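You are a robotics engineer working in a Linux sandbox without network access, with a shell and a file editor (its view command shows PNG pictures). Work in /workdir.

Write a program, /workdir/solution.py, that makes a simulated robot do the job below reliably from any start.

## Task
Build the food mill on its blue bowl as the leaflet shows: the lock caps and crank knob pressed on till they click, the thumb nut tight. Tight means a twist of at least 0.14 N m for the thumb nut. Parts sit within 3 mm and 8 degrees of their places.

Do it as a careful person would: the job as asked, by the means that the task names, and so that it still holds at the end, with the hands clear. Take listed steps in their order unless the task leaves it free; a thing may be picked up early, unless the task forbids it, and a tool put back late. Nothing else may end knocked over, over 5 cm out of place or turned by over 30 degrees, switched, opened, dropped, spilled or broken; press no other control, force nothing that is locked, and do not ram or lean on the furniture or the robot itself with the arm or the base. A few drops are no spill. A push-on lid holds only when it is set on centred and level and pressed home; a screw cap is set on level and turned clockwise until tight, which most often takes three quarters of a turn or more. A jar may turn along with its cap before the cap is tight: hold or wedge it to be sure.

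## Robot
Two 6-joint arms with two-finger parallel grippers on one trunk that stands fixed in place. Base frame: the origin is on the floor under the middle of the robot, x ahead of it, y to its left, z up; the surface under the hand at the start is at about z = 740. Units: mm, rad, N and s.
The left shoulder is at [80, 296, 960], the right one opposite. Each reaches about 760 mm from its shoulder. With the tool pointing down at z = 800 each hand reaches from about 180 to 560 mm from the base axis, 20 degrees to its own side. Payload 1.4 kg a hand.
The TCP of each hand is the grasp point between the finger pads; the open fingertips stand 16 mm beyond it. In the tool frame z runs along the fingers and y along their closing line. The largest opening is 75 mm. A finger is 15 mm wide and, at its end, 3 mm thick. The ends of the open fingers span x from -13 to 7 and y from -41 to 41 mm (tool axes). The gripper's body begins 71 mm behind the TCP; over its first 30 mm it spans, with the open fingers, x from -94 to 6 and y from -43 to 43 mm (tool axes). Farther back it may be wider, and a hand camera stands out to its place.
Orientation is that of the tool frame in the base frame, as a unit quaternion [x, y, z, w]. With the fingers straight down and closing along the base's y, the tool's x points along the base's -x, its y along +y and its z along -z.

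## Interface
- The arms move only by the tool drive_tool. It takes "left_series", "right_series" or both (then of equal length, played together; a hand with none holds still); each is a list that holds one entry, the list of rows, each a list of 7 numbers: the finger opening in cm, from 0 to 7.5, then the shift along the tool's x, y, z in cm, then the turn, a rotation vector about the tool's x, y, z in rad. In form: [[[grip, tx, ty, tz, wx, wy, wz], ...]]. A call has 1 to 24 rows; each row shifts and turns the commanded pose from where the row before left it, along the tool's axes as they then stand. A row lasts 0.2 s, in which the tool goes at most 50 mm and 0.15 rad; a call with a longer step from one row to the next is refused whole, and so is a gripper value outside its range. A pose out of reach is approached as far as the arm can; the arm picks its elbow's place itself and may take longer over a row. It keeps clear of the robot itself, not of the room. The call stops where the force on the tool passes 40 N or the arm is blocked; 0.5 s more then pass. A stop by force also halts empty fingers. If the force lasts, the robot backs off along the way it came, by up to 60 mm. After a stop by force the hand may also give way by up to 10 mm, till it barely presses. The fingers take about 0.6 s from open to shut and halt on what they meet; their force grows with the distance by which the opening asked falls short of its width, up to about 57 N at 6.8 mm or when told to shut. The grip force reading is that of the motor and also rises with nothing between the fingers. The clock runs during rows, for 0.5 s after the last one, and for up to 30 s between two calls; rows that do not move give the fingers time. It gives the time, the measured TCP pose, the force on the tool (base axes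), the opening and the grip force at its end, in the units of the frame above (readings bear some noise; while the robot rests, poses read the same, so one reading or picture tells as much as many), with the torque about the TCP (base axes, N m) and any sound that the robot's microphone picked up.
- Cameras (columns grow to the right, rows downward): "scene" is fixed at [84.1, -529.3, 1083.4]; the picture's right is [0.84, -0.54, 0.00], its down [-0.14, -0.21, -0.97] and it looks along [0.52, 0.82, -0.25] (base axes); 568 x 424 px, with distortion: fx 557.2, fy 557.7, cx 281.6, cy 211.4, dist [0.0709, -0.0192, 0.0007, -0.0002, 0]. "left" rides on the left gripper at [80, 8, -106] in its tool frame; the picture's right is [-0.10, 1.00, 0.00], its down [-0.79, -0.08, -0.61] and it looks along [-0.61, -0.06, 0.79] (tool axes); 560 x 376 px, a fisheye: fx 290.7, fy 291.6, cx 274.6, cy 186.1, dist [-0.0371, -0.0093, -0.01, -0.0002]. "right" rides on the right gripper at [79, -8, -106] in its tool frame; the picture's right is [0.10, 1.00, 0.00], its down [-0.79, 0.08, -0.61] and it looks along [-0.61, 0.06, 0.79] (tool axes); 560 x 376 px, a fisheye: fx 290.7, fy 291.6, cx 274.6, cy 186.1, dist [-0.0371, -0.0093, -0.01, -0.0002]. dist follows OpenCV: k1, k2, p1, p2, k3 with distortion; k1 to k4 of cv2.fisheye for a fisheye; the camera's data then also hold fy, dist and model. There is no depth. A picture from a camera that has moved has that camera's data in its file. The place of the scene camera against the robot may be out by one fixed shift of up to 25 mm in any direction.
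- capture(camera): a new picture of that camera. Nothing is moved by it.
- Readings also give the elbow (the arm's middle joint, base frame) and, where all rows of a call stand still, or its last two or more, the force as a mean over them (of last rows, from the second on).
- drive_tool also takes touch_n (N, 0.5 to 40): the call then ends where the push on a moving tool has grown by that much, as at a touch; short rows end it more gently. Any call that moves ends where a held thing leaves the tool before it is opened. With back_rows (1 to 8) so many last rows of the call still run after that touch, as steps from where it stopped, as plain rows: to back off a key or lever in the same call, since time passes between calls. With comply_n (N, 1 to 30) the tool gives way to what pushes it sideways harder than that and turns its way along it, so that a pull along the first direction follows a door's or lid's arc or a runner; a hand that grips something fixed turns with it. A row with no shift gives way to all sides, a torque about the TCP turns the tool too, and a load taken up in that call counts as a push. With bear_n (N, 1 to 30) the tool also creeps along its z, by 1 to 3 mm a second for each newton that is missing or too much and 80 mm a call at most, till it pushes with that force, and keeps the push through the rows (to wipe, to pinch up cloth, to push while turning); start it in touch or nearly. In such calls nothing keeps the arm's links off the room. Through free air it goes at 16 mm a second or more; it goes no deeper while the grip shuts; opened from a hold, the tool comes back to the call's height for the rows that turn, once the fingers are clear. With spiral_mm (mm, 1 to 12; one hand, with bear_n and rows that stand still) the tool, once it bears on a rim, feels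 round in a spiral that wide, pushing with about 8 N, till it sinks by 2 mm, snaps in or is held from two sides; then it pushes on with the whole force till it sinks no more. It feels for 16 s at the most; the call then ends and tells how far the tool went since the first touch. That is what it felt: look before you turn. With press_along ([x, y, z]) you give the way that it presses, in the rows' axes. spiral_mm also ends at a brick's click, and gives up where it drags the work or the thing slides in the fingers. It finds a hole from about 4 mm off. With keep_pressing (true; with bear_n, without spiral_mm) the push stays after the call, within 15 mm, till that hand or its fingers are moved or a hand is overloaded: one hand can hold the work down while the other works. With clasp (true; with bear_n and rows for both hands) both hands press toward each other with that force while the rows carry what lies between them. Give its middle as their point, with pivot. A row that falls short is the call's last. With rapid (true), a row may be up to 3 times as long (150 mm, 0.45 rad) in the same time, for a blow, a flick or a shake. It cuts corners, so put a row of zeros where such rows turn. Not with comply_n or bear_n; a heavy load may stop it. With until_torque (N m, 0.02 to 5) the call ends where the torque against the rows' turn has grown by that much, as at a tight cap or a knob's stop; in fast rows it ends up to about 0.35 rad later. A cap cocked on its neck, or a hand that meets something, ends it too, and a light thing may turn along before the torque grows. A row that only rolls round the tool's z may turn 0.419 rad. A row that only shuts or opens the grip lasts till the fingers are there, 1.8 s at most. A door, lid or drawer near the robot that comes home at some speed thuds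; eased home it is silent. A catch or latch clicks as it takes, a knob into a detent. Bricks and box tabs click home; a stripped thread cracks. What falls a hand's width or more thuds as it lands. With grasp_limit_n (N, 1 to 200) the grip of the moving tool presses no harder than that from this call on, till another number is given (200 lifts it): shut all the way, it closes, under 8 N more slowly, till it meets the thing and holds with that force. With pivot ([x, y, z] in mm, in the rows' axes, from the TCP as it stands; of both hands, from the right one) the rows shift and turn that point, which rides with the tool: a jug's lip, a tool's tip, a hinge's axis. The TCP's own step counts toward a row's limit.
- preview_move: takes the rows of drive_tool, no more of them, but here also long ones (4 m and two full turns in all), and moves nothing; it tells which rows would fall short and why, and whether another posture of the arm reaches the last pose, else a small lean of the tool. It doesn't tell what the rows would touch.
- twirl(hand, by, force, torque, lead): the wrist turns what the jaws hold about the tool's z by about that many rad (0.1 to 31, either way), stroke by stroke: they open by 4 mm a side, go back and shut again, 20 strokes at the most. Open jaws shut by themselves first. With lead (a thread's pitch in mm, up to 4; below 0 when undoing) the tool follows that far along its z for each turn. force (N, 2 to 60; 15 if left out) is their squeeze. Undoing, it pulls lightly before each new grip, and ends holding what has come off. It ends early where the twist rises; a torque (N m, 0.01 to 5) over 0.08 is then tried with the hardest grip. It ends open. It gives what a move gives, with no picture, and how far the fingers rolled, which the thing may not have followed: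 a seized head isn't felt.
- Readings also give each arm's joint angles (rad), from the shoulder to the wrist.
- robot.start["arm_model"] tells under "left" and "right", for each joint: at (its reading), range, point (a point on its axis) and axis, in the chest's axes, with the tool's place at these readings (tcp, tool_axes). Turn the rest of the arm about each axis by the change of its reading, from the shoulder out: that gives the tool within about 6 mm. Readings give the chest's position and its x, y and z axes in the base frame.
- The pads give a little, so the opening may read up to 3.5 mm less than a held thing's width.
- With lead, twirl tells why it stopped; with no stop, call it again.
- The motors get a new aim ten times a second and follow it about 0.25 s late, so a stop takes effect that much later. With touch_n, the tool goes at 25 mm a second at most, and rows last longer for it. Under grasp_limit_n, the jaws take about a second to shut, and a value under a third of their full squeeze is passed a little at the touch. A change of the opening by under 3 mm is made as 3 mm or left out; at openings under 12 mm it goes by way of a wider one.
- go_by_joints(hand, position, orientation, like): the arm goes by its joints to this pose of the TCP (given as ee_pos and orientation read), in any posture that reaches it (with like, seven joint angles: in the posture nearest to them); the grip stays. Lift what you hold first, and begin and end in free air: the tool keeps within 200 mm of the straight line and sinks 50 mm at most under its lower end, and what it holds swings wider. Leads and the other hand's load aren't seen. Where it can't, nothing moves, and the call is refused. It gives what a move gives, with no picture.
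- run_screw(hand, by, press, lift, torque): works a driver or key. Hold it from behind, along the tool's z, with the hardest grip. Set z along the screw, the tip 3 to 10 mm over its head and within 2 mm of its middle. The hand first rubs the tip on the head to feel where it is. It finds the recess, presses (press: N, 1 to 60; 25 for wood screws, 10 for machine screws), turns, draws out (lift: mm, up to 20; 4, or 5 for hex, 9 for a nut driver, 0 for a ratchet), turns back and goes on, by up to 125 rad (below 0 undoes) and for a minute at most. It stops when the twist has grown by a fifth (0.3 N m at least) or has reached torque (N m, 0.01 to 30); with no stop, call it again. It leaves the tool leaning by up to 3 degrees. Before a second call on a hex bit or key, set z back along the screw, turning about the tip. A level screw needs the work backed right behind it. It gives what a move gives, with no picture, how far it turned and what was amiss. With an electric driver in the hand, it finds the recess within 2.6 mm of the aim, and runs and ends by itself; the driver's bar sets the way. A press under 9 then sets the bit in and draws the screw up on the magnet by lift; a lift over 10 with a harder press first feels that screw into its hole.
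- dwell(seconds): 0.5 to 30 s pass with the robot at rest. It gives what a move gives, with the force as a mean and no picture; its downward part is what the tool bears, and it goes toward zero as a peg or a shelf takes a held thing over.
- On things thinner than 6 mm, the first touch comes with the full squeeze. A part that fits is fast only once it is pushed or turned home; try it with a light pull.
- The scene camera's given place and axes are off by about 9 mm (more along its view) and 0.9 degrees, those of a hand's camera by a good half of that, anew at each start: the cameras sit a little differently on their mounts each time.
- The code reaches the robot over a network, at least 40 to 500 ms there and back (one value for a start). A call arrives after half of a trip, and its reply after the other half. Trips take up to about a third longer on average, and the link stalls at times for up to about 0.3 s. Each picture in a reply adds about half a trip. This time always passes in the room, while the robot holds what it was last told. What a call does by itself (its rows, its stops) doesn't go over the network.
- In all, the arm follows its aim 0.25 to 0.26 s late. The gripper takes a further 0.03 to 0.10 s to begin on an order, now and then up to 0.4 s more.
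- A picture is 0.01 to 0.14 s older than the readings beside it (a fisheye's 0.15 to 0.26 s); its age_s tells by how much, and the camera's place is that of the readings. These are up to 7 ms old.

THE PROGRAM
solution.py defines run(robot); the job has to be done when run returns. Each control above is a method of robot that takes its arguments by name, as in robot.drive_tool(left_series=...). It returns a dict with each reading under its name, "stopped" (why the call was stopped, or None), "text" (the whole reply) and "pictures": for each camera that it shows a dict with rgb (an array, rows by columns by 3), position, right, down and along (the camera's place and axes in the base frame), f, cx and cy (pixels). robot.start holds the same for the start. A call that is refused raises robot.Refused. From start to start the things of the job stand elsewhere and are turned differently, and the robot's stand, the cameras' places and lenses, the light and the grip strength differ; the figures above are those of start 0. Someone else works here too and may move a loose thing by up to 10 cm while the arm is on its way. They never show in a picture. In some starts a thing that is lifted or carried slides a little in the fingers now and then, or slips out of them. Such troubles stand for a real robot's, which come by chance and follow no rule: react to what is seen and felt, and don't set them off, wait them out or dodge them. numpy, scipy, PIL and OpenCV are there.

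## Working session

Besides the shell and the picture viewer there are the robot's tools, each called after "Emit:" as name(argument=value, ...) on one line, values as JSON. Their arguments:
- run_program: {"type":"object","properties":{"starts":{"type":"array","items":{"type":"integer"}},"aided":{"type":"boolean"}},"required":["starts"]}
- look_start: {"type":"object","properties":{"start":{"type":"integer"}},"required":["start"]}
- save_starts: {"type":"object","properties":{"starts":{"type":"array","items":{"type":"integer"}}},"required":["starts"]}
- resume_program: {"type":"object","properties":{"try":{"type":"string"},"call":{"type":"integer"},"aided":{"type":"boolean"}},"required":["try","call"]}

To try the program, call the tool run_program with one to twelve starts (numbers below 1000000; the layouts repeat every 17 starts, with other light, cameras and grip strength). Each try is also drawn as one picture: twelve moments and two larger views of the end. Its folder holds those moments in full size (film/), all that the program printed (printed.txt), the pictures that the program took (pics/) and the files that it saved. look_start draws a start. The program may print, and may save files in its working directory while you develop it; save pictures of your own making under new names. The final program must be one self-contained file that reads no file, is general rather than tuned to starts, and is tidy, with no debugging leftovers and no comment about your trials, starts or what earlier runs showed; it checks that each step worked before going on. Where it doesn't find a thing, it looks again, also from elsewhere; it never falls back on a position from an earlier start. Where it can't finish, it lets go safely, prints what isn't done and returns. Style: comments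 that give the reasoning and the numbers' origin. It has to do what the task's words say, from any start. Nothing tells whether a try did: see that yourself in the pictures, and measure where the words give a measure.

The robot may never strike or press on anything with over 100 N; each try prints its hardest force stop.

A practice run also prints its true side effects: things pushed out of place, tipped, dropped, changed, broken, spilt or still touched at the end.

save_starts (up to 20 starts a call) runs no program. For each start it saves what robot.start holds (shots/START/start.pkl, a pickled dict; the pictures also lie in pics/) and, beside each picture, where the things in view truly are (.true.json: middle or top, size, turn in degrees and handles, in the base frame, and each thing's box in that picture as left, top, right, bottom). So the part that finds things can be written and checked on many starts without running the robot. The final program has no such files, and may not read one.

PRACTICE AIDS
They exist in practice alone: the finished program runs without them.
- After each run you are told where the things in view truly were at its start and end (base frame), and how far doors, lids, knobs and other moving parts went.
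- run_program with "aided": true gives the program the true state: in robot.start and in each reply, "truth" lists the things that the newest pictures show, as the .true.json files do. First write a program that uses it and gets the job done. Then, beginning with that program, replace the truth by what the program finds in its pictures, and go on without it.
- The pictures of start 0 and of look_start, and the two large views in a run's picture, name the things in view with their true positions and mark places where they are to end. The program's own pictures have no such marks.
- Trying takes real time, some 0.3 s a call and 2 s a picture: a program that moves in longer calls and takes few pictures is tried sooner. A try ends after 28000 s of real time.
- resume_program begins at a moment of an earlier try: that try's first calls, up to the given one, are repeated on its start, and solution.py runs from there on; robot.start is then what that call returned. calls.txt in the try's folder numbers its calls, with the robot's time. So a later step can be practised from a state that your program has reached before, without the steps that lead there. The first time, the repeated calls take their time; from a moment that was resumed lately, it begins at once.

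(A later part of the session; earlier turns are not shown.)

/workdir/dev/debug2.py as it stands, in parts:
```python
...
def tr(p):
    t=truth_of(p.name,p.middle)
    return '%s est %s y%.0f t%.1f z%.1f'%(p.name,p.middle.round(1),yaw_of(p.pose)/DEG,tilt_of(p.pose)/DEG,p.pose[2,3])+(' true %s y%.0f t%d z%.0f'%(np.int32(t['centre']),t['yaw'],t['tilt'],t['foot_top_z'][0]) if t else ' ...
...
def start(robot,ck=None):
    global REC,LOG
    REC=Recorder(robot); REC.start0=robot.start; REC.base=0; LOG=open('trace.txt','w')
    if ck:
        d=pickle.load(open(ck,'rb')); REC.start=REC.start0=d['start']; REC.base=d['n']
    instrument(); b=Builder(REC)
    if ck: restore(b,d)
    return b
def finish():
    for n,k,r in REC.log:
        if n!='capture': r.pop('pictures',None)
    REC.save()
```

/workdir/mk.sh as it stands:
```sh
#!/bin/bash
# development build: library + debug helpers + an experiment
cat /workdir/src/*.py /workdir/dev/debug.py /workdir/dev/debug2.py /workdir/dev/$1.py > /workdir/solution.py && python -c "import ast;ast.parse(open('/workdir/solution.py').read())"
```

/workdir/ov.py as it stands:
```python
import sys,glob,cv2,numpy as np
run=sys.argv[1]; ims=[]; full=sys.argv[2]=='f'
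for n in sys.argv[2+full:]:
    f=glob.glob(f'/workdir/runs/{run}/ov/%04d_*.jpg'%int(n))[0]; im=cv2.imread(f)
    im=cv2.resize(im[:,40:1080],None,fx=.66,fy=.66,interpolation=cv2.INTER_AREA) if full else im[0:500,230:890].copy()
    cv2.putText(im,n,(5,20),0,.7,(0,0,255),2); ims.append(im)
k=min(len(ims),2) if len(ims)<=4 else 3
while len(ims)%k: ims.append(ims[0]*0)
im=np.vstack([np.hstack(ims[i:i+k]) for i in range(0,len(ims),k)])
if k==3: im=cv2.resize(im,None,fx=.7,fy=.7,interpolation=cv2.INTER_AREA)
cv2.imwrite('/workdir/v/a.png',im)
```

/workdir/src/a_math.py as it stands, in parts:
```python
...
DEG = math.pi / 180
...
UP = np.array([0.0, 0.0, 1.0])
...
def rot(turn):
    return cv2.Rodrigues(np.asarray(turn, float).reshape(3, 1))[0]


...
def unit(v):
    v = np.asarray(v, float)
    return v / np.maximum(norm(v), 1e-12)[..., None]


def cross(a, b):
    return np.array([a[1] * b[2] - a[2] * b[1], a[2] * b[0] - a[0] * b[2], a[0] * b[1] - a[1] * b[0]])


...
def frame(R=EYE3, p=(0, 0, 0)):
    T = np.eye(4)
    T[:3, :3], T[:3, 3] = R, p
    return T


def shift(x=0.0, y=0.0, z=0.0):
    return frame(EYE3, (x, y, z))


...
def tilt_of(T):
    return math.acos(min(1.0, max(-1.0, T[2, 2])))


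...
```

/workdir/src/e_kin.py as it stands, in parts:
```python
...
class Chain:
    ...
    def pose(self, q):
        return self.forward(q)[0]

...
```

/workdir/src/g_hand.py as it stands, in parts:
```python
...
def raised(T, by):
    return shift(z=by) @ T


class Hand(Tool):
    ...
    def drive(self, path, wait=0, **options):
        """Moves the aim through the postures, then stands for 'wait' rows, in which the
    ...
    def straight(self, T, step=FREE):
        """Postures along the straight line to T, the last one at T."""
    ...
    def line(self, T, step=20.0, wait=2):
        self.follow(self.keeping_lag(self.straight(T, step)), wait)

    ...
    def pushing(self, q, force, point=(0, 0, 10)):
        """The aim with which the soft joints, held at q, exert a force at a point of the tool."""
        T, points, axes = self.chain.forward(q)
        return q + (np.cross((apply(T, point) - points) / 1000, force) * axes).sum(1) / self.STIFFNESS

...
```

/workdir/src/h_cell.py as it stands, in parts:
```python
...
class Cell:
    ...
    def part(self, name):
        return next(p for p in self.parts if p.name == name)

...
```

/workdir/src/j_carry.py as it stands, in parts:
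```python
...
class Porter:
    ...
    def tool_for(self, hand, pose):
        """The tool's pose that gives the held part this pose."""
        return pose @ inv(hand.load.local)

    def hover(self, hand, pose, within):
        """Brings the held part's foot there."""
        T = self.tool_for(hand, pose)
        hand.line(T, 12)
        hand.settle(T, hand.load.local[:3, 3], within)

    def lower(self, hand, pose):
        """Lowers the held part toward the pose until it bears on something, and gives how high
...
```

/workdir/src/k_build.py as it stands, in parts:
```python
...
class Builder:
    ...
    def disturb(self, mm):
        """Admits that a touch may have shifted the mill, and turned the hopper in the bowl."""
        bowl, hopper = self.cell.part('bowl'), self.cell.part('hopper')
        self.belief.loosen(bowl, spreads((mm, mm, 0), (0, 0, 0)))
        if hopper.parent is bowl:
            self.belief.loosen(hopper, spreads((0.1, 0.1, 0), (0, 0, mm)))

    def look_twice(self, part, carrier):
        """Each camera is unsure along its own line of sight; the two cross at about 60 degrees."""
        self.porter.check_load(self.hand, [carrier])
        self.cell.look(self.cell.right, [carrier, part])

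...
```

```bash
cd /workdir; cat runs/029_start41/printed.txt; grep -n CHECK runs/029_start41/trace.txt; python ov.py 029_start41 $(ls runs/029_start41/ov | sed -n '13,18p' | cut -c1-4)
```

```text
0 [1.1 0. ] h 46.3 at [ 1.69  0.64 43.43] [-0.96  0.47  8.97]
   spiral at [ 1.89  2.15 43.77] F [-0.75  0.27  6.86] 16.9 s ['the left tool went since the first touch: [0.0, 0.6, 0.0]']
    hopper est [487.9 220.2 830.3] y4 t0.2 z784.2 true [488 225 830] y4 t0 z784 rotor est [486.9 219.6 840. ] y138 t0.2 z790.5 true [485 226 840] y-42 t1 z790
1 [-0.78  0.78] h 46.5 at [-1.42  2.06 44.61] [ 0.59 -0.37  6.28]
   spiral at [0.01 0.75 0.13] F [-0.63  0.29  4.27] 6.7 s ['the left tool went since the first touch: [1.8, -1.2, -44.3]', 'stopped in row 2 (left hand): it sank and bears again, or is held from two sides; the commanded pose is now the measured one']
    hopper est [488.6 219.7 830.3] y4 t0.2 z784.2 true [488 225 830] y4 t0 z784 rotor est [487.7 219.1 840. ] y138 t0.2 z790.5 true [488 224 840] y-42 t0 z790
2 [-0.  -1.1] h 45.4 at [-0.12 -0.51 43.2 ] [-0.42 -0.66  7.64]
   spiral at [ 0.86  0.88 42.78] F [-0.87  0.4   6.84] 16.8 s ['the left tool went since the first touch: [0.1, 1.1, 0.0]']
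    hopper est [488.  219.8 830.3] y4 t0.2 z784.2 true [488 225 830] y4 t0 z784 rotor est [487.  219.2 840. ] y138 t0.2 z790.5 true [486 225 840] y-43 t0 z790
3 [0.78 0.78] h 47.5 at [ 0.78  0.65 44.32] [-1.73 -0.02 10.72]
   spiral at [ 1.06  2.66 16.29] F [-0.53 -0.18  5.56] 10.4 s ['the left tool went since the first touch: [-0.8, 2.5, -29.0]', 'stopped in row 2 (left hand): it sank and bears again, or is held from two sides; the commanded pose is now the measured one']
    hopper est [488.3 219.5 830.3] y4 t0.2 z784.2 true [488 225 830] y4 t0 z784 rotor est [487.4 218.9 840. ] y138 t0.2 z790.5 true [488 226 840] y-40 t0 z790
4 [-1.1  0. ] h 46.4 at [ 0.44  0.3  44.03] [-1.14  0.32  8.21]
   spiral at [ 0.26 -1.77 -0.26] F [-0.1   0.33  4.95] 10.7 s ['the left tool went since the first touch: [-2.5, -1.9, -44.6]', 'stopped in row 2 (left hand): it sank and bears again, or is held from two sides; the commanded pose is now the measured one']
    hopper est [488.3 219.3 830.3] y4 t0.2 z784.2 true [488 225 830] y4 t0 z784 rotor est [487.5 218.6 840. ] y138 t0.2 z790.5 true [488 224 840] y-43 t0 z790
5 [ 0.78 -0.78] h 44.8 at [ 1.81 -0.97 42.86] [-2.85  0.79  6.45]
   spiral at [ 1.26 -0.35 42.09] F [-1.    0.38  6.94] 16.8 s ['the left tool went since the first touch: [-1.2, -0.1, -0.5]']
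    hopper est [487.9 219.2 830.3] y4 t0.2 z784.2 true [488 225 830] y4 t0 z784 rotor est [487.1 218.6 840. ] y138 t0.1 z790.5 true [485 225 841] y-42 t2 z790
6 [0.  1.1] h 34.8 at [-0.99  0.61 34.83] [-1.24  0.34  0.17]
    hopper est [488.4 219.5 830.3] y4 t0.2 z784.2 true [488 225 830] y4 t0 z784 rotor est [487.6 218.8 840. ] y138 t0.2 z790.5 true [488 225 840] y-42 t0 z790
7 [-0.78 -0.78] h 44.5 at [-0.09 -0.41 42.8 ] [-1.42  0.91  4.86]
   spiral at [-0.41  0.05 -0.46] F [0.01 0.33 5.04] 11.1 s ['the left tool went since the first touch: [-2.0, 1.1, -44.6]', 'stopped in row 2 (left hand): it sank and bears again, or is held from two sides; the commanded pose is now the measured one']
    hopper est [488.3 219.4 830.3] y4 t0.2 z784.2 true [488 225 830] y4 t0 z784 rotor est [487.5 218.8 840. ] y138 t0.2 z790.5 true [489 224 840] y-41 t0 z790
21:[42] CHECKPOINT spring call 466 cpu 3 clock [458.7]
```

View /workdir/v/a.png

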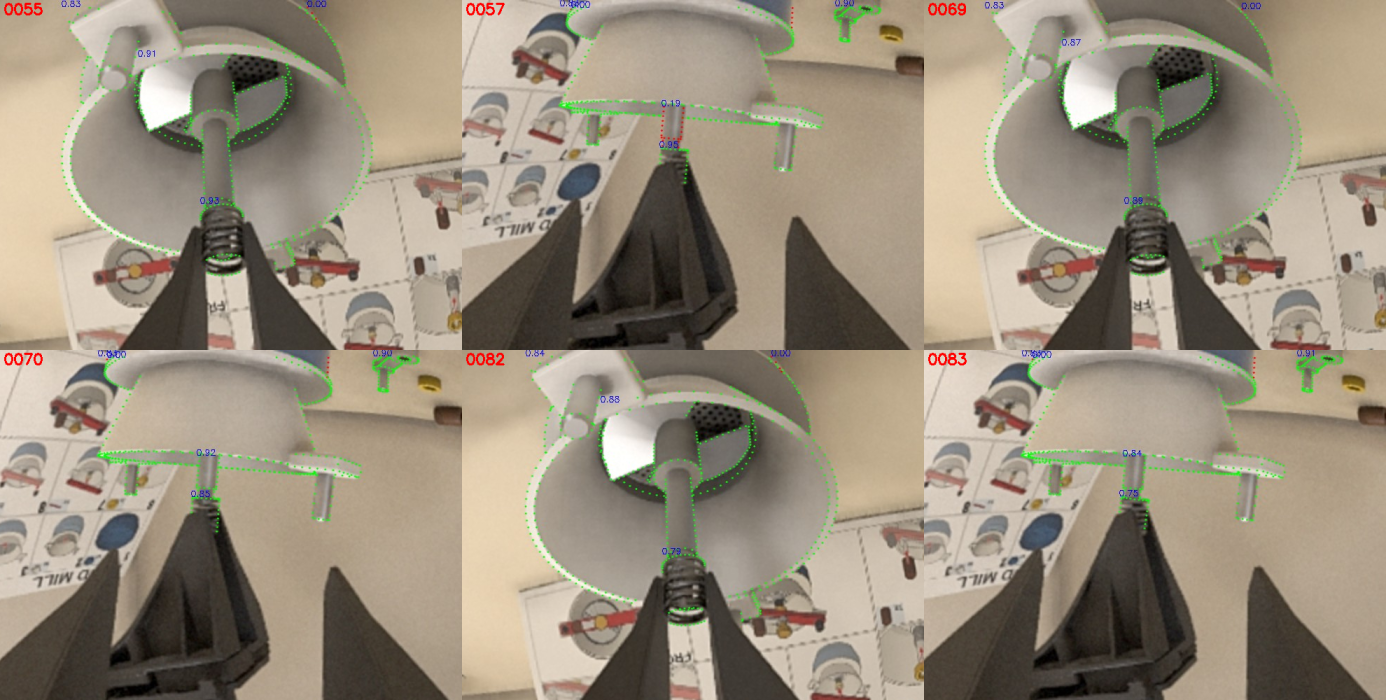

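```bash
cd /workdir; cat > dev/x17.py <<'EOF'
def run(robot):
    b=start(robot,'/workdir/runs/029_start41/ck_spring.pkl')
    try:
        cell,porter,hand=b.cell,b.porter,b.hand; part=cell.part('spring'); carrier=cell.part('rotor'); seat=shift(z=34)
        goal=lambda:carrier.pose@seat
        fwd=unit((hand.pose[:3,3]-hand.camera.pose[:3,3])*(1,1,0)); side=cross(UP,fwd)
        for mode in 'TS':
          for k in range(8):
            a=k*135*DEG; aside=(1.2 if mode=='S' else 0.8)*np.array([math.cos(a),math.sin(a),0])
            if mode=='S':
                g=shift(*aside)@goal()
                porter.hover(hand,raised(g,50),0.4)
                h=porter.lower(hand,raised(g,45))+45
                print(mode,k,'h %.1f'%h,'at',(part.pose-goal())[:3,3])
                if h>42:
                    t0=REC.log[-1][2]['clock']
                    hand.drive([],2,bear_n=5,spiral_mm=6,press_along=(hand.pose[:3,:3].T@-UP).tolist()); r=REC.log[-1][2]
                    print('   spiral at',(part.pose-goal())[:3,3],'F',hand.force,'%.1f s'%(r['clock']-t0),str(r['stopped'])[:70])
            else:
                # the far edge low, and offset forward
                R=rot(side*9*DEG); p=goal()[:3,3]+aside; R0=goal()[:3,:3]
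                G=lambda d,z,t=1:frame(rot(side*9*DEG*t)@R0,p+d*fwd+z*UP)
                porter.hover(hand,G(1.0,49),0.6)
                h=porter.lower(hand,G(1.5,49))+49
                s='%s %d h %.1f at %s F %s'%(mode,k,h,(part.pose-goal())[:3,3],hand.force)
                Q=lambda *a:hand.straight(porter.tool_for(hand,G(*a)))[-1]
                hand.drive([hand.pushing(Q(d,h-1,t),-4*UP) for d,t in((0,1),(-2,1),(-4,1),(-4,.6),(-3,.3),(-1,0),(0,0))],2)
                s+='\n    swept at %s F %s'%((part.pose-goal())[:3,3],hand.force)
                h=porter.lower(hand,raised(goal(),42))+42
                print(s,'\n    -> %.1f'%h)
            hand.aim=hand.state.q
            hand.line(porter.tool_for(hand,raised(goal(),54)),8)
            b.disturb(1.0); b.look_twice(part,carrier)
            print('   ',tr(cell.part('hopper'))[-30:],tr(carrier)[-30:],'tilt %.1f'%(tilt_of(part.pose)/DEG))
    except Exception as e:
        import traceback; traceback.print_exc()
    finally: finish()
EOF
./mk.sh x17
```

```text
(no output)
```

Emit:
resume_program(try="029_start41", call=466, aided=true)

```text
start 41: the program ran to its end; ended at 459 s after 0 calls; force stops 0; side effects: mill spring is still touched; picture: runs/030_start41/film.png
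truly, at the start (base frame, mm): mill bowl middle [488.0, 225.0, 771.0], turned -104.0 degrees; mill hopper middle [546.0, 453.0, 786.0], turned 45.0 degrees; sieve disc middle [574.0, -86.0, 754.0], turned 67.0 degrees; mill rotor middle [528.0, 81.0, 790.0], turned -51.0 degrees; rotor spring middle [313.0, 345.0, 750.0], turned -172.0 degrees; spring collar middle [399.0, 399.0, 745.0], turned -108.0 degrees; mill bridge middle [410.0, 3.0, 745.0], turned -101.0 degrees; mill crank middle [420.0, 349.0, 753.0], turned 55.0 degrees; lock cap middle [477.0, -100.0, 748.0], turned 41.0 degrees; lock cap middle [262.0, 109.0, 748.0], turned 75.0 degrees; thumb nut middle [345.0, 111.0, 751.0], turned 18.0 degrees; crank knob middle [390.0, 483.0, 751.0], turned -162.0 degrees; red tin lid middle [288.0, -200.0, 746.0], turned -91.0 degrees; annatto tin middle [373.0, -201.0, 764.0], turned -91.0 degrees; orange tin lid middle [287.0, -280.0, 746.0], turned -91.0 degrees; thyme tin middle [372.0, -281.0, 764.0], turned -91.0 degrees
truly, at the end (base frame, mm): mill bowl middle [488.0, 225.0, 771.0], turned -104.0 degrees; mill hopper middle [487.0, 225.0, 830.0], turned 4.0 degrees; sieve disc middle [487.0, 225.0, 801.0], turned 122.0 degrees; mill rotor middle [486.0, 224.0, 840.0], turned -41.0 degrees; rotor spring middle [486.0, 224.0, 891.0], turned 161.0 degrees; spring collar middle [399.0, 399.0, 745.0], turned -108.0 degrees; mill bridge middle [410.0, 3.0, 745.0], turned -101.0 degrees; mill crank middle [420.0, 349.0, 753.0], turned 55.0 degrees; lock cap middle [477.0, -100.0, 748.0], turned 41.0 degrees; lock cap middle [262.0, 109.0, 748.0], turned 75.0 degrees; thumb nut middle [345.0, 111.0, 751.0], turned 18.0 degrees; crank knob middle [390.0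, 483.0, 751.0], turned -162.0 degrees; leaflet middle [738.0, 213.0, 873.0], turned -91.0 degrees
Traceback (most recent call last):
  File "solution.py", line 2391, in run
    porter.hover(hand,G(1.0,49),0.6)
    ~~~~~~~~~~~~^^^^^^^^^^^^^^^^^^^^
  File "solution.py", line 2294, in g
    r=f(self,*a,**k)
  File "solution.py", line 1807, in hover
    hand.line(T, 12)
    ~~~~~~~~~^^^^^^^
  File "solution.py", line 1053, in line
    self.follow(self.keeping_lag(self.straight(T, step)), wait)
                                 ~~~~~~~~~~~~~^^^^^^^^^
  File "solution.py", line 1034, in straight
    raise Setback(f'a pose is out of the {self.side} arm\'s reach')
<run_path>.Setback: a pose is out of the left arm's reach
```

```bash
cd /workdir; head -c 4500 runs/030_start41/printed.txt
```

```text
Traceback (most recent call last):
  File "solution.py", line 2391, in run
    porter.hover(hand,G(1.0,49),0.6)
    ~~~~~~~~~~~~^^^^^^^^^^^^^^^^^^^^
  File "solution.py", line 2294, in g
    r=f(self,*a,**k)
  File "solution.py", line 1807, in hover
    hand.line(T, 12)
    ~~~~~~~~~^^^^^^^
  File "solution.py", line 1053, in line
    self.follow(self.keeping_lag(self.straight(T, step)), wait)
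                                 ~~~~~~~~~~~~~^^^^^^^^^
  File "solution.py", line 1034, in straight
    raise Setback(f'a pose is out of the {self.side} arm\'s reach')
<run_path>.Setback: a pose is out of the left arm's reach
```

```bash
cd /workdir; sed -i 's/fwd=unit((hand.pose/fwd=-unit((hand.pose/' dev/x17.py; ./mk.sh x17
```

```text
(no output)
```

Emit:
resume_program(try="029_start41", call=466, aided=true)

```text
start 41: the program ran to its end; ended at 459 s after 0 calls; force stops 0; side effects: mill spring is still touched; picture: runs/031_start41/film.png
truly, at the start (base frame, mm): mill bowl middle [488.0, 225.0, 771.0], turned -104.0 degrees; mill hopper middle [546.0, 453.0, 786.0], turned 45.0 degrees; sieve disc middle [574.0, -86.0, 754.0], turned 67.0 degrees; mill rotor middle [528.0, 81.0, 790.0], turned -51.0 degrees; rotor spring middle [313.0, 345.0, 750.0], turned -172.0 degrees; spring collar middle [399.0, 399.0, 745.0], turned -108.0 degrees; mill bridge middle [410.0, 3.0, 745.0], turned -101.0 degrees; mill crank middle [420.0, 349.0, 753.0], turned 55.0 degrees; lock cap middle [477.0, -100.0, 748.0], turned 41.0 degrees; lock cap middle [262.0, 109.0, 748.0], turned 75.0 degrees; thumb nut middle [345.0, 111.0, 751.0], turned 18.0 degrees; crank knob middle [390.0, 483.0, 751.0], turned -162.0 degrees; red tin lid middle [288.0, -200.0, 746.0], turned -91.0 degrees; annatto tin middle [373.0, -201.0, 764.0], turned -91.0 degrees; orange tin lid middle [287.0, -280.0, 746.0], turned -91.0 degrees; thyme tin middle [372.0, -281.0, 764.0], turned -91.0 degrees
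truly, at the end (base frame, mm): mill bowl middle [488.0, 225.0, 771.0], turned -104.0 degrees; mill hopper middle [487.0, 225.0, 830.0], turned 4.0 degrees; sieve disc middle [487.0, 225.0, 801.0], turned 122.0 degrees; mill rotor middle [486.0, 224.0, 840.0], turned -41.0 degrees; rotor spring middle [486.0, 224.0, 891.0], turned 161.0 degrees; spring collar middle [399.0, 399.0, 745.0], turned -108.0 degrees; mill bridge middle [410.0, 3.0, 745.0], turned -101.0 degrees; mill crank middle [420.0, 349.0, 753.0], turned 55.0 degrees; lock cap middle [477.0, -100.0, 748.0], turned 41.0 degrees; lock cap middle [262.0, 109.0, 748.0], turned 75.0 degrees; thumb nut middle [345.0, 111.0, 751.0], turned 18.0 degrees; crank knob middle [390.0, 483.0, 751.0], turned -162.0 degrees; leaflet middle [738.0, 213.0, 873.0], turned -91.0 degrees
Traceback (most recent call last):
  File "solution.py", line 2391, in run
    porter.hover(hand,G(1.0,49),0.6)
    ~~~~~~~~~~~~^^^^^^^^^^^^^^^^^^^^
  File "solution.py", line 2294, in g
    r=f(self,*a,**k)
  File "solution.py", line 1807, in hover
    hand.line(T, 12)
    ~~~~~~~~~^^^^^^^
  File "solution.py", line 1053, in line
    self.follow(self.keeping_lag(self.straight(T, step)), wait)
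                                 ~~~~~~~~~~~~~^^^^^^^^^
  File "solution.py", line 1034, in straight
    raise Setback(f'a pose is out of the {self.side} arm\'s reach')
<run_path>.Setback: a pose is out of the left arm's reach
```

```bash
cd /workdir; head -c 3800 runs/031_start41/printed.txt
```

```text
Traceback (most recent call last):
  File "solution.py", line 2391, in run
    porter.hover(hand,G(1.0,49),0.6)
    ~~~~~~~~~~~~^^^^^^^^^^^^^^^^^^^^
  File "solution.py", line 2294, in g
    r=f(self,*a,**k)
  File "solution.py", line 1807, in hover
    hand.line(T, 12)
    ~~~~~~~~~^^^^^^^
  File "solution.py", line 1053, in line
    self.follow(self.keeping_lag(self.straight(T, step)), wait)
                                 ~~~~~~~~~~~~~^^^^^^^^^
  File "solution.py", line 1034, in straight
    raise Setback(f'a pose is out of the {self.side} arm\'s reach')
<run_path>.Setback: a pose is out of the left arm's reach
```

```bash
cd /workdir; sed -i 's/seat=shift(z=34)/seat=frame(rot_z(yaw_of(inv(carrier.pose)@part.pose)),34*UP)/' dev/x17.py; ./mk.sh x17
```

```text
(no output)
```

Emit:
resume_program(try="029_start41", call=466, aided=true)

```text
start 41: the program ran to its end; ended at 737 s after 231 calls; force stops 0; side effects: mill spring is still touched; picture: runs/032_start41/film.png
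truly, at the start (base frame, mm): mill bowl middle [488.0, 225.0, 771.0], turned -104.0 degrees; mill hopper middle [546.0, 453.0, 786.0], turned 45.0 degrees; sieve disc middle [574.0, -86.0, 754.0], turned 67.0 degrees; mill rotor middle [528.0, 81.0, 790.0], turned -51.0 degrees; rotor spring middle [313.0, 345.0, 750.0], turned -172.0 degrees; spring collar middle [399.0, 399.0, 745.0], turned -108.0 degrees; mill bridge middle [410.0, 3.0, 745.0], turned -101.0 degrees; mill crank middle [420.0, 349.0, 753.0], turned 55.0 degrees; lock cap middle [477.0, -100.0, 748.0], turned 41.0 degrees; lock cap middle [262.0, 109.0, 748.0], turned 75.0 degrees; thumb nut middle [345.0, 111.0, 751.0], turned 18.0 degrees; crank knob middle [390.0, 483.0, 751.0], turned -162.0 degrees; red tin lid middle [288.0, -200.0, 746.0], turned -91.0 degrees; annatto tin middle [373.0, -201.0, 764.0], turned -91.0 degrees; orange tin lid middle [287.0, -280.0, 746.0], turned -91.0 degrees; thyme tin middle [372.0, -281.0, 764.0], turned -91.0 degrees
truly, at the end (base frame, mm): mill bowl middle [488.0, 225.0, 771.0], turned -104.0 degrees; mill hopper middle [488.0, 224.0, 830.0], turned 5.0 degrees; sieve disc middle [489.0, 224.0, 801.0], turned 126.0 degrees; mill rotor middle [490.0, 224.0, 840.0], turned -42.0 degrees; rotor spring middle [488.0, 224.0, 885.0], turned 168.0 degrees; spring collar middle [399.0, 399.0, 745.0], turned -108.0 degrees; mill bridge middle [410.0, 3.0, 745.0], turned -101.0 degrees; mill crank middle [420.0, 349.0, 753.0], turned 55.0 degrees; lock cap middle [477.0, -100.0, 748.0], turned 41.0 degrees; lock cap middle [262.0, 109.0, 748.0], turned 75.0 degrees; thumb nut middle [345.0, 111.0, 751.0], turned 18.0 degrees; crank knob middle [390.0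, 483.0, 751.0], turned -162.0 degrees; leaflet middle [738.0, 213.0, 873.0], turned -91.0 degrees
95 41.62] F [-1.55 -0.15  6.  ]
    swept at [-1.76  1.75 37.15] F [-2.03  0.54 -0.06] 
    -> 30.7
     true [488 225 830] y4 t0 z784 rue [486 226 840] y-40 t0 z790 tilt 0.6
T 4 h 41.1 at [-0.93  0.33 39.92] F [-0.85  0.12  4.74]
    swept at [-1.82  0.56 38.42] F [-0.97  0.45 -0.01] 
    -> 33.3
     true [487 225 830] y4 t0 z784 rue [486 225 840] y-40 t0 z790 tilt 0.6
T 5 h 46.2 at [-0.53 -1.23 44.6 ] F [0.15 1.04 5.52]
    swept at [ 1.65 -2.88 43.83] F [-2.01  1.12  0.56] 
    -> 44.9
     true [489 224 830] y5 t0 z784 rue [486 224 840] y-40 t1 z790 tilt 0.4
T 6 h 40.0 at [-0.07  0.82 38.67] F [-2.14  0.41  4.31]
    swept at [-1.61  1.37 35.45] F [-1.67  0.57  0.06] 
    -> 33.0
     true [489 224 830] y5 t0 z784 rue [487 224 840] y-40 t0 z790 tilt 0.7
T 7 h 40.1 at [-1.   -0.49 38.97] F [-0.29  0.45  4.11]
    swept at [-3.02  0.08 35.49] F [-1.74  0.42 -0.06] 
    -> 32.9
     true [488 224 830] y5 t0 z784 rue [486 224 840] y-41 t0 z790 tilt 2.0
S 0 h 35.4 at [ 0.69  1.05 34.96]
     true [488 224 830] y5 t0 z784 rue [490 224 840] y-41 t0 z790 tilt 0.8
S 1 h 45.5 at [-0.58  1.21 43.25]
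   spiral at [ 2.   -0.01 -0.69] F [-0.5   0.33  2.87] 5.1 s stopped in row 2 (left hand): it sank and bears again, or is held from
     true [488 224 830] y5 t0 z784 rue [490 224 840] y-40 t0 z790 tilt 0.9
S 2 h 44.1 at [-0.24 -0.97 41.82]
   spiral at [ 1.69 -1.55 -1.72] F [-0.82  0.22  3.56] 6.3 s stopped in row 2 (left hand): it sank and bears again, or is held from
     true [488 224 830] y5 t0 z784 rue [489 224 840] y-41 t0 z790 tilt 2.4
S 3 h 35.9 at [ 0.77  0.64 35.56]
     true [488 224 830] y5 t0 z784 rue [490 224 840] y-41 t0 z790 tilt 1.0
S 4 h 35.8 at [ 0.03  0.55 35.51]
     true [488 224 830] y5 t0 z784 rue [489 224 840] y-41 t0 z790 tilt 2.2
S 5 h 46.2 at [ 1.45 -0.79 43.52]
   spiral at [-1.    0.92 33.7 ] F [-0.78  0.35  5.08] 5.5 s stopped in row 2 (left hand): it sank and bears again, or is held from
     true [488 224 830] y5 t0 z784 rue [490 223 840] y-42 t0 z790 tilt 2.8
S 6 h 45.1 at [-1.67  2.01 43.72]
   spiral at [ 1.46  1.37 -0.72] F [-0.2  -0.21  3.61] 5.6 s stopped in row 2 (left hand): it sank and bears again, or is held from
     true [488 224 830] y5 t0 z784 rue [489 225 840] y-41 t0 z790 tilt 0.4
S 7 h 44.8 at [-0.36  0.17 42.63]
   spiral at [ 1.94 -0.2  -1.15] F [-0.68  0.52  3.85] 6.2 s stopped in row 2 (left hand): it sank and bears again, or is held from
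     true [488 224 830] y5 t0 z784 rue [490 224 840] y-42 t0 z790 tilt 0.6
```

```bash
cd /workdir; head -c 3800 runs/032_start41/printed.txt
```

```text
T 0 h 46.5 at [ 0.99 -0.32 44.15] F [-2.91  0.41  7.23]
    swept at [ 2.31  0.1  43.31] F [-1.66  0.69  1.95] 
    -> 44.7
     true [489 225 830] y4 t0 z784 rue [487 225 840] y-41 t1 z790 tilt 0.5
T 1 h 40.9 at [-0.82  1.09 39.34] F [-0.65 -0.36  5.35]
    swept at [-3.18  1.12 33.73] F [-1.56  0.3   0.16] 
    -> 30.3
     true [487 225 830] y5 t0 z784 rue [485 225 840] y-40 t0 z790 tilt 2.7
T 2 h 45.6 at [ 0.21 -1.25 44.2 ] F [-1.16  0.41  4.95]
    swept at [ 0.28 -0.99 44.05] F [-1.44  0.83 -0.51] 
    -> 44.4
     true [488 225 830] y4 t0 z784 rue [487 224 840] y-40 t0 z790 tilt 1.1
T 3 h 43.3 at [-0.74  0.95 41.62] F [-1.55 -0.15  6.  ]
    swept at [-1.76  1.75 37.15] F [-2.03  0.54 -0.06] 
    -> 30.7
     true [488 225 830] y4 t0 z784 rue [486 226 840] y-40 t0 z790 tilt 0.6
T 4 h 41.1 at [-0.93  0.33 39.92] F [-0.85  0.12  4.74]
    swept at [-1.82  0.56 38.42] F [-0.97  0.45 -0.01] 
    -> 33.3
     true [487 225 830] y4 t0 z784 rue [486 225 840] y-40 t0 z790 tilt 0.6
T 5 h 46.2 at [-0.53 -1.23 44.6 ] F [0.15 1.04 5.52]
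    swept at [ 1.65 -2.88 43.83] F [-2.01  1.12  0.56] 
    -> 44.9
     true [489 224 830] y5 t0 z784 rue [486 224 840] y-40 t1 z790 tilt 0.4
T 6 h 40.0 at [-0.07  0.82 38.67] F [-2.14  0.41  4.31]
    swept at [-1.61  1.37 35.45] F [-1.67  0.57  0.06] 
    -> 33.0
     true [489 224 830] y5 t0 z784 rue [487 224 840] y-40 t0 z790 tilt 0.7
T 7 h 40.1 at [-1.   -0.49 38.97] F [-0.29  0.45  4.11]
    swept at [-3.02  0.08 35.49] F [-1.74  0.42 -0.06] 
    -> 32.9
     true [488 224 830] y5 t0 z784 rue [486 224 840] y-41 t0 z790 tilt 2.0
S 0 h 35.4 at [ 0.69  1.05 34.96]
     true [488 224 830] y5 t0 z784 rue [490 224 840] y-41 t0 z790 tilt 0.8
S 1 h 45.5 at [-0.58  1.21 43.25]
   spiral at [ 2.   -0.01 -0.69] F [-0.5   0.33  2.87] 5.1 s stopped in row 2 (left hand): it sank and bears again, or is held from
     true [488 224 830] y5 t0 z784 rue [490 224 840] y-40 t0 z790 tilt 0.9
S 2 h 44.1 at [-0.24 -0.97 41.82]
   spiral at [ 1.69 -1.55 -1.72] F [-0.82  0.22  3.56] 6.3 s stopped in row 2 (left hand): it sank and bears again, or is held from
     true [488 224 830] y5 t0 z784 rue [489 224 840] y-41 t0 z790 tilt 2.4
S 3 h 35.9 at [ 0.77  0.64 35.56]
     true [488 224 830] y5 t0 z784 rue [490 224 840] y-41 t0 z790 tilt 1.0
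S 4 h 35.8 at [ 0.03  0.55 35.51]
     true [488 224 830] y5 t0 z784 rue [489 224 840] y-41 t0 z790 tilt 2.2
S 5 h 46.2 at [ 1.45 -0.79 43.52]
   spiral at [-1.    0.92 33.7 ] F [-0.78  0.35  5.08] 5.5 s stopped in row 2 (left hand): it sank and bears again, or is held from
     true [488 224 830] y5 t0 z784 rue [490 223 840] y-42 t0 z790 tilt 2.8
S 6 h 45.1 at [-1.67  2.01 43.72]
   spiral at [ 1.46  1.37 -0.72] F [-0.2  -0.21  3.61] 5.6 s stopped in row 2 (left hand): it sank and bears again, or is held from
     true [488 224 830] y5 t0 z784 rue [489 225 840] y-41 t0 z790 tilt 0.4
S 7 h 44.8 at [-0.36  0.17 42.63]
   spiral at [ 1.94 -0.2  -1.15] F [-0.68  0.52  3.85] 6.2 s stopped in row 2 (left hand): it sank and bears again, or is held from
     true [488 224 830] y5 t0 z784 rue [490 224 840] y-42 t0 z790 tilt 0.6
```

```bash
cd /workdir; for s in 39 41 45; do echo == $s; grep -E "left crank|nut over|stroke .* 28 " runs/028_start$s/trace.txt | sed -E 's/hopper est.*true/hop/; s/true z//' | cut -c1-150; done
```

```text
== 39
[639] WITHDRAW left crank
[664] WITHDRAW left crank
[833]  left crank est [565.4 170.  879.2] y14 t7.3 z869.5 true [564 172 879] y14 t8 z861 | hop [540 166 830] y162 t0 z784
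[886]   nut over rotor 94.5  [885.0, 907.0] nut -142 rot -48 crank 12 (0) bowl -90 hop [540 166 830] y162 t0 z784
[910]   nut over rotor 93.6  [884.0, 907.0] nut -58 rot -98 crank -32 (6) bowl -90 hop [540 166 830] y162 t0 z784
[939]   nut over rotor 93.5  [883.0, 906.0] nut 25 rot -104 crank -41 (3) bowl -90 hop [540 166 830] y162 t0 z784
[965]   nut over rotor 92.7  [883.0, 905.0] nut 106 rot -174 crank -113 (1) bowl -90 hop [539 166 830] y162 t0 z784
[994]   nut over rotor 92.1  [882.0, 905.0] nut -172 rot 104 crank 167 (3) bowl -90 hop [539 166 830] y162 t0 z784
[1020]   nut over rotor 91.4  [881.0, 904.0] nut -90 rot 102 crank 166 (4) bowl -90 hop [539 166 830] y162 t0 z784
[1047]   nut over rotor 90.8  [881.0, 903.0] nut -9 rot 77 crank 142 (5) bowl -91 hop [539 166 830] y162 t0 z784
[1070]   nut over rotor 90.3  [880.0, 902.0] nut 73 rot 74 crank 135 (1) bowl -91 hop [539 166 830] y162 t0 z784
[1094]   nut over rotor 89.0  [879.0, 902.0] nut 154 rot 72 crank 129 (-3) bowl -91 hop [539 166 830] y161 t0 z784
[1106]   stroke 84 28 [0.13 0.05 0.06 0.01 0.05 0.06] F [0.6, -0.3, 28.6]
[1111]   nut over rotor 88.5  [879.0, 901.0] nut 68 rot 71 crank 126 (-5) bowl -91 hop [539 166 830] y161 t0 z784
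[1124]   stroke 84 28 [0.25 0.19 0.25 0.22 0.19 0.21] F [-1.3, 0.0, 24.6]
[1128]   nut over rotor 88.6  [879.0, 901.0] nut -15 rot 1 crank 56 (-5) bowl -91 hop [540 166 830] y161 t0 z784
[1140]   stroke 83 28 [0.24 0.22 0.2  0.21 0.21 0.23] F [-1.0, -1.0, 26.5]
[1144]   nut over rotor 88.2  [879.0, 901.0] nut -94 rot -78 crank -23 (-5) bowl -91 hop [540 166 830] y161 t0 z784
[1155]   stroke 83 28 [0.2  0.19 0.23 0.22 0.26 0.21] F [-1.7, -0.6, 25.1]
[1160]   nut over rotor 88.3  [879.0, 901.0] nut -178 rot -161 crank -106 (-5) bowl -92 hop [540 166 830] y160 t0 z784
[1173]   stroke 83 28 [0.24 0.21 0.2  0.17 0.23 0.23] F [1.5, -0.8, 26.6]
[1178]   nut over rotor 88.1  [879.0, 901.0] nut 102 rot 119 crank 174 (-5) bowl -92 hop [540 166 830] y160 t0 z784
[1191]   stroke 84 28 [0.22 0.2  0.24 0.19 0.17 0.19] F [0.3, 0.4, 25.3]
[1196]   nut over rotor 89.0  [879.0, 901.0] nut 23 rot 40 crank 94 (-6) bowl -92 hop [540 166 830] y160 t0 z784
== 41
[778]  left crank est [508.7 229.2 880.5] y18 t3.9 z869.3 true [511 232 880] y18 t4 z865 | hop [488 225 830] y4 t0 z784
[842]   nut over rotor 94.9  [885.0, 907.0] nut -31 rot -45 crank 16 (1) bowl -104 hop [488 225 830] y4 t0 z784
[866]   nut over rotor 94.0  [884.0, 906.0] nut 11 rot -49 crank 14 (3) bowl -105 hop [488 225 830] y4 t0 z784
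[890]   nut over rotor 92.9  [883.0, 905.0] nut 54 rot -51 crank 14 (5) bowl -105 hop [488 225 830] y4 t0 z784
[916]   nut over rotor 91.9  [882.0, 905.0] nut 97 rot -53 crank 13 (6) bowl -105 hop [488 225 830] y4 t0 z784
[942]   nut over rotor 91.0  [881.0, 904.0] nut 139 rot -54 crank 11 (5) bowl -105 hop [488 225 830] y3 t0 z784
[968]   nut over rotor 90.0  [880.0, 903.0] nut -178 rot -55 crank 11 (6) bowl -105 hop [488 226 830] y3 t0 z784
[995]   nut over rotor 89.1  [879.0, 902.0] nut -136 rot -58 crank 5 (3) bowl -105 hop [488 226 830] y3 t0 z784
[1017]   nut over rotor 88.6  [879.0, 901.0] nut -94 rot 156 crank -145 (-1) bowl -105 hop [488 226 830] y3 t0 z784
[1028]   stroke 96 28 [0.25 0.22 0.2  0.21 0.25 0.21] F [0.1, -0.7, 24.4]
[1032]   nut over rotor 88.5  [879.0, 901.0] nut 172 rot 71 crank 130 (-1) bowl -105 hop [488 226 830] y3 t0 z784
[1043]   stroke 95 28 [0.25 0.19 0.19 0.24 0.22 0.22] F [1.5, -1.0, 26.4]
[1048]   nut over rotor 88.7  [879.0, 901.0] nut 83 rot -17 crank 41 (-2) bowl -106 hop [488 226 830] y2 t0 z784
[1059]   stroke 96 28 [0.25 0.21 0.21 0.24 0.23 0.23] F [-0.3, -0.6, 24.8]
[1063]   nut over rotor 88.8  [879.0, 901.0] nut -9 rot -109 crank -50 (-1) bowl -106 hop [488 226 830] y2 t0 z784
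[1074]   stroke 96 28 [0.24 0.26 0.24 0.22 0.24 0.2 ] F [-0.5, -0.5, 25.8]
[1079]   nut over rotor 88.9  [879.0, 901.0] nut -104 rot 157 crank -144 (-1) bowl -106 hop [488 226 830] y2 t0 z784
[1092]   stroke 96 28 [0.22 0.28 0.22 0.23 0.21 0.24] F [-0.9, -0.2, 28.8]
[1096]   nut over rotor 88.3  [879.0, 901.0] nut 160 rot 62 crank 121 (-1) bowl -107 hop [488 226 830] y1 t0 z784
[1107]   stroke 95 28 [0.24 0.24 0.23 0.23 0.23 0.24] F [0.5, -0.5, 23.9]
[1111]   nut over rotor 88.3  [879.0, 901.0] nut 68 rot -31 crank 28 (-1) bowl -107 hop [488 226 830] y1 t0 z784
== 45
[669]  left crank est [556.4 133.3 880.6] y-46 t3.6 z869.3 true [556 132 880] y-47 t4 z865 | hop [538 149 830] y-33 t0 z784
[740]   nut over rotor 94.7  [885.0, 907.0] nut 56 rot -47 crank -47 (0) bowl -89 hop [539 149 830] y-33 t0 z784
[768]   nut over rotor 94.1  [884.0, 906.0] nut 117 rot -80 crank -80 (0) bowl -89 hop [538 150 830] y-33 t0 z784
[798]   nut over rotor 93.3  [883.0, 906.0] nut -180 rot -125 crank -125 (0) bowl -89 hop [537 150 830] y-33 t0 z784
[826]   nut over rotor 92.6  [882.0, 905.0] nut -117 rot -129 crank -128 (1) bowl -89 hop [537 150 830] y-33 t0 z784
[851]   nut over rotor 91.7  [882.0, 904.0] nut -55 rot -132 crank -132 (0) bowl -89 hop [537 150 830] y-34 t0 z784
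[875]   nut over rotor 91.2  [881.0, 903.0] nut 7 rot -137 crank -137 (0) bowl -89 hop [537 150 830] y-34 t0 z784
[901]   nut over rotor 90.3  [880.0, 902.0] nut 69 rot -140 crank -143 (-3) bowl -89 hop [538 150 830] y-34 t0 z784
[928]   nut over rotor 89.2  [879.0, 902.0] nut 131 rot 123 crank 118 (-5) bowl -89 hop [537 150 830] y-34 t0 z784
[942]   stroke 89 28 [0.06 0.07 0.04 0.07 0.08 0.05] F [2.0, -1.5, 25.3]
[946]   nut over rotor 89.0  [879.0, 902.0] nut 42 rot 122 crank 117 (-5) bowl -89 hop [537 150 830] y-35 t0 z784
[958]   stroke 90 28 [0.07 0.07 0.09 0.07 0.08 0.18] F [-1.7, 0.9, 24.7]
[962]   nut over rotor 88.7  [879.0, 901.0] nut -47 rot 121 crank 114 (-7) bowl -89 hop [537 150 830] y-35 t0 z784
[976]   stroke 89 28 [0.25 0.25 0.24 0.2  0.22 0.24] F [1.0, -0.5, 28.2]
[981]   nut over rotor 88.5  [879.0, 901.0] nut -135 rot 43 crank 37 (-6) bowl -90 hop [537 150 830] y-35 t0 z784
[996]   stroke 89 28 [0.24 0.25 0.24 0.21 0.23 0.22] F [-2.6, 0.3, 26.5]
[1000]   nut over rotor 88.8  [879.0, 901.0] nut 137 rot -46 crank -50 (-4) bowl -90 hop [537 150 830] y-36 t0 z784
[1014]   stroke 89 28 [0.16 0.2  0.17 0.23 0.21 0.2 ] F [-0.5, -0.2, 24.7]
[1019]   nut over rotor 89.0  [879.0, 901.0] nut 48 rot -134 crank -138 (-4) bowl -90 hop [537 151 830] y-36 t0 z784
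[1031]   stroke 90 28 [0.24 0.25 0.25 0.22 0.18 0.22] F [-1.6, -0.2, 26.1]
[1036]   nut over rotor 88.6  [879.0, 901.0] nut -41 rot 137 crank 134 (-3) bowl -91 hop [537 151 830] y-36 t0 z784
```

```bash
cd /workdir; for s in 34 35 36 37 38 39 40 41 42 43 44 45; do echo "== $s $(grep -h survey runs/028_start$s/trace.txt)"; grep -E "SEARCH| find " runs/028_start$s/trace.txt | cut -c1-140 | head -8; done; grep -E "pressed" runs/028_start41/trace.txt | cut -c1-200; cat t3[0-9].py | grep -n "survey" | head
```

```text
== 34 [24] survey front 262 wall 598 missing []
== 35 [43] survey front 300 wall 492 missing ['crank']
[841] SEARCH crank
[863]  find False crank est [22.7  0.  12.8] y0 t0.0 z0.0 true [360 448 753] y-118 t0 z740
[881]  find False crank est [22.7  0.  12.8] y0 t0.0 z0.0 true [360 448 753] y-118 t0 z740
[887] SEARCH crank
[911]  find True crank est [363.7 450.6 752.7] y-119 t0.0 z740.0 true [360 448 753] y-118 t0 z740
== 36 [27] survey front 300 wall 492 missing []
[162] SEARCH disc
[171]  find True disc est [392.4  49.9 754.1] y-2 t0.2 z739.9 true [393  53 754] y-56 t0 z740
== 37 [36] survey front 372 wall 492 missing ['rotor', 'cap']
[191] SEARCH disc
[199]  find True disc est [527.1 100.4 754.1] y-0 t0.2 z739.9 true [525 103 759] y-11 t7 z738
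[330] SEARCH rotor
[352]  find False rotor est [ 0.   0.  49.5] y0 t0.0 z0.0 true [474 130 790] y-76 t0 z740
[367]  find False rotor est [ 0.   0.  49.5] y0 t0.0 z0.0 true [474 130 790] y-76 t0 z740
[373] SEARCH rotor
[393]  find False rotor est [ 0.   0.  49.5] y0 t0.0 z0.0 true [474 130 790] y-76 t0 z740
[411]  find True rotor est [472.9 129.7 789.4] y105 t0.0 z739.9 true [474 130 790] y-76 t0 z740
== 38 [28] survey front 338 wall 530 missing []
[227]  find True collar est [525.5  61.7 745. ] y-0 t0.0 z740.0 true [494  79 745] y-9 t0 z740
[227] SEARCH disc
[235]  find False disc est [562.3 217.3 803.6] y53 t1.3 z789.3 true [562 211 801] y100 t0 z787
[259]  find False disc est [562.3 217.3 803.6] y53 t1.3 z789.3 true [562 211 801] y100 t0 z787
[275]  find False disc est [562.3 217.3 803.6] y53 t1.3 z789.3 true [562 211 801] y100 t0 z787
[281] SEARCH disc
[305]  find False disc est [562.3 217.4 803.6] y53 t1.3 z789.3 true [562 211 801] y100 t0 z787
[324]  find False disc est [562.3 217.3 803.6] y53 t1.3 z789.3 true [562 211 801] y100 t0 z787
== 39 [22] survey front 305 wall 495 missing []
[362] SEARCH collar
[370]  find True collar est [384.5 345.2 745. ] y0 t0.0 z740.0 true [384 348 745] y36 t0 z740
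[648] SEARCH crank
[654]  find True crank est [353.7 273.  752.8] y43 t0.0 z740.0 true [357 279 753] y43 t0 z740
[674] SEARCH crank
[682]  find True crank est [358.  266.9 752.8] y50 t0.1 z740.0 true [360 274 753] y51 t0 z740
== 40 [21] survey front 300 wall 495 missing []
[931] SEARCH spring
[938]  find False spring est [524.  159.4 828.4] y-19 t0.5 z818.4 true [513 172 802] y111 t0 z792
[958]  find False spring est [524.  159.4 828.4] y-19 t0.5 z818.4 true [513 172 802] y111 t0 z792
[975]  find False spring est [524.  159.4 828.4] y-19 t0.5 z818.4 true [513 172 802] y111 t0 z792
[981] SEARCH spring
[1001]  find False spring est [524.  159.4 828.4] y-19 t0.5 z818.4 true [513 172 802] y111 t0 z792
[1018]  find False spring est [524.  159.4 828.4] y-19 t0.5 z818.4 true [513 172 802] y111 t0 z792
== 41 [20] survey front 230 wall 562 missing []
== 42 [37] survey front 268 wall 455 missing ['crank']
== 43 [37] survey front 232 wall 418 missing ['crank']
== 44 [24] survey front 230 wall 420 missing []
== 45 [22] survey front 302 wall 492 missing []
[611]  pressed [[2.77, 0.24, 23.75], [6.39, 0.13, 26.49], [4.28, 0.18, 29.62], [-3.25, 0.35, -0.74]]
[713]  pressed [[-4.81, 0.89, 18.27], [-4.24, 0.48, 21.3], [-4.44, -0.04, 22.48], [-0.35, -0.02, 1.01]]
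[1909]  pressed [[-0.78, -0.36, 7.93], [1.93, 0.43, 10.96], [2.33, 0.34, 14.24], [1.89, 0.84, 2.61]]
```

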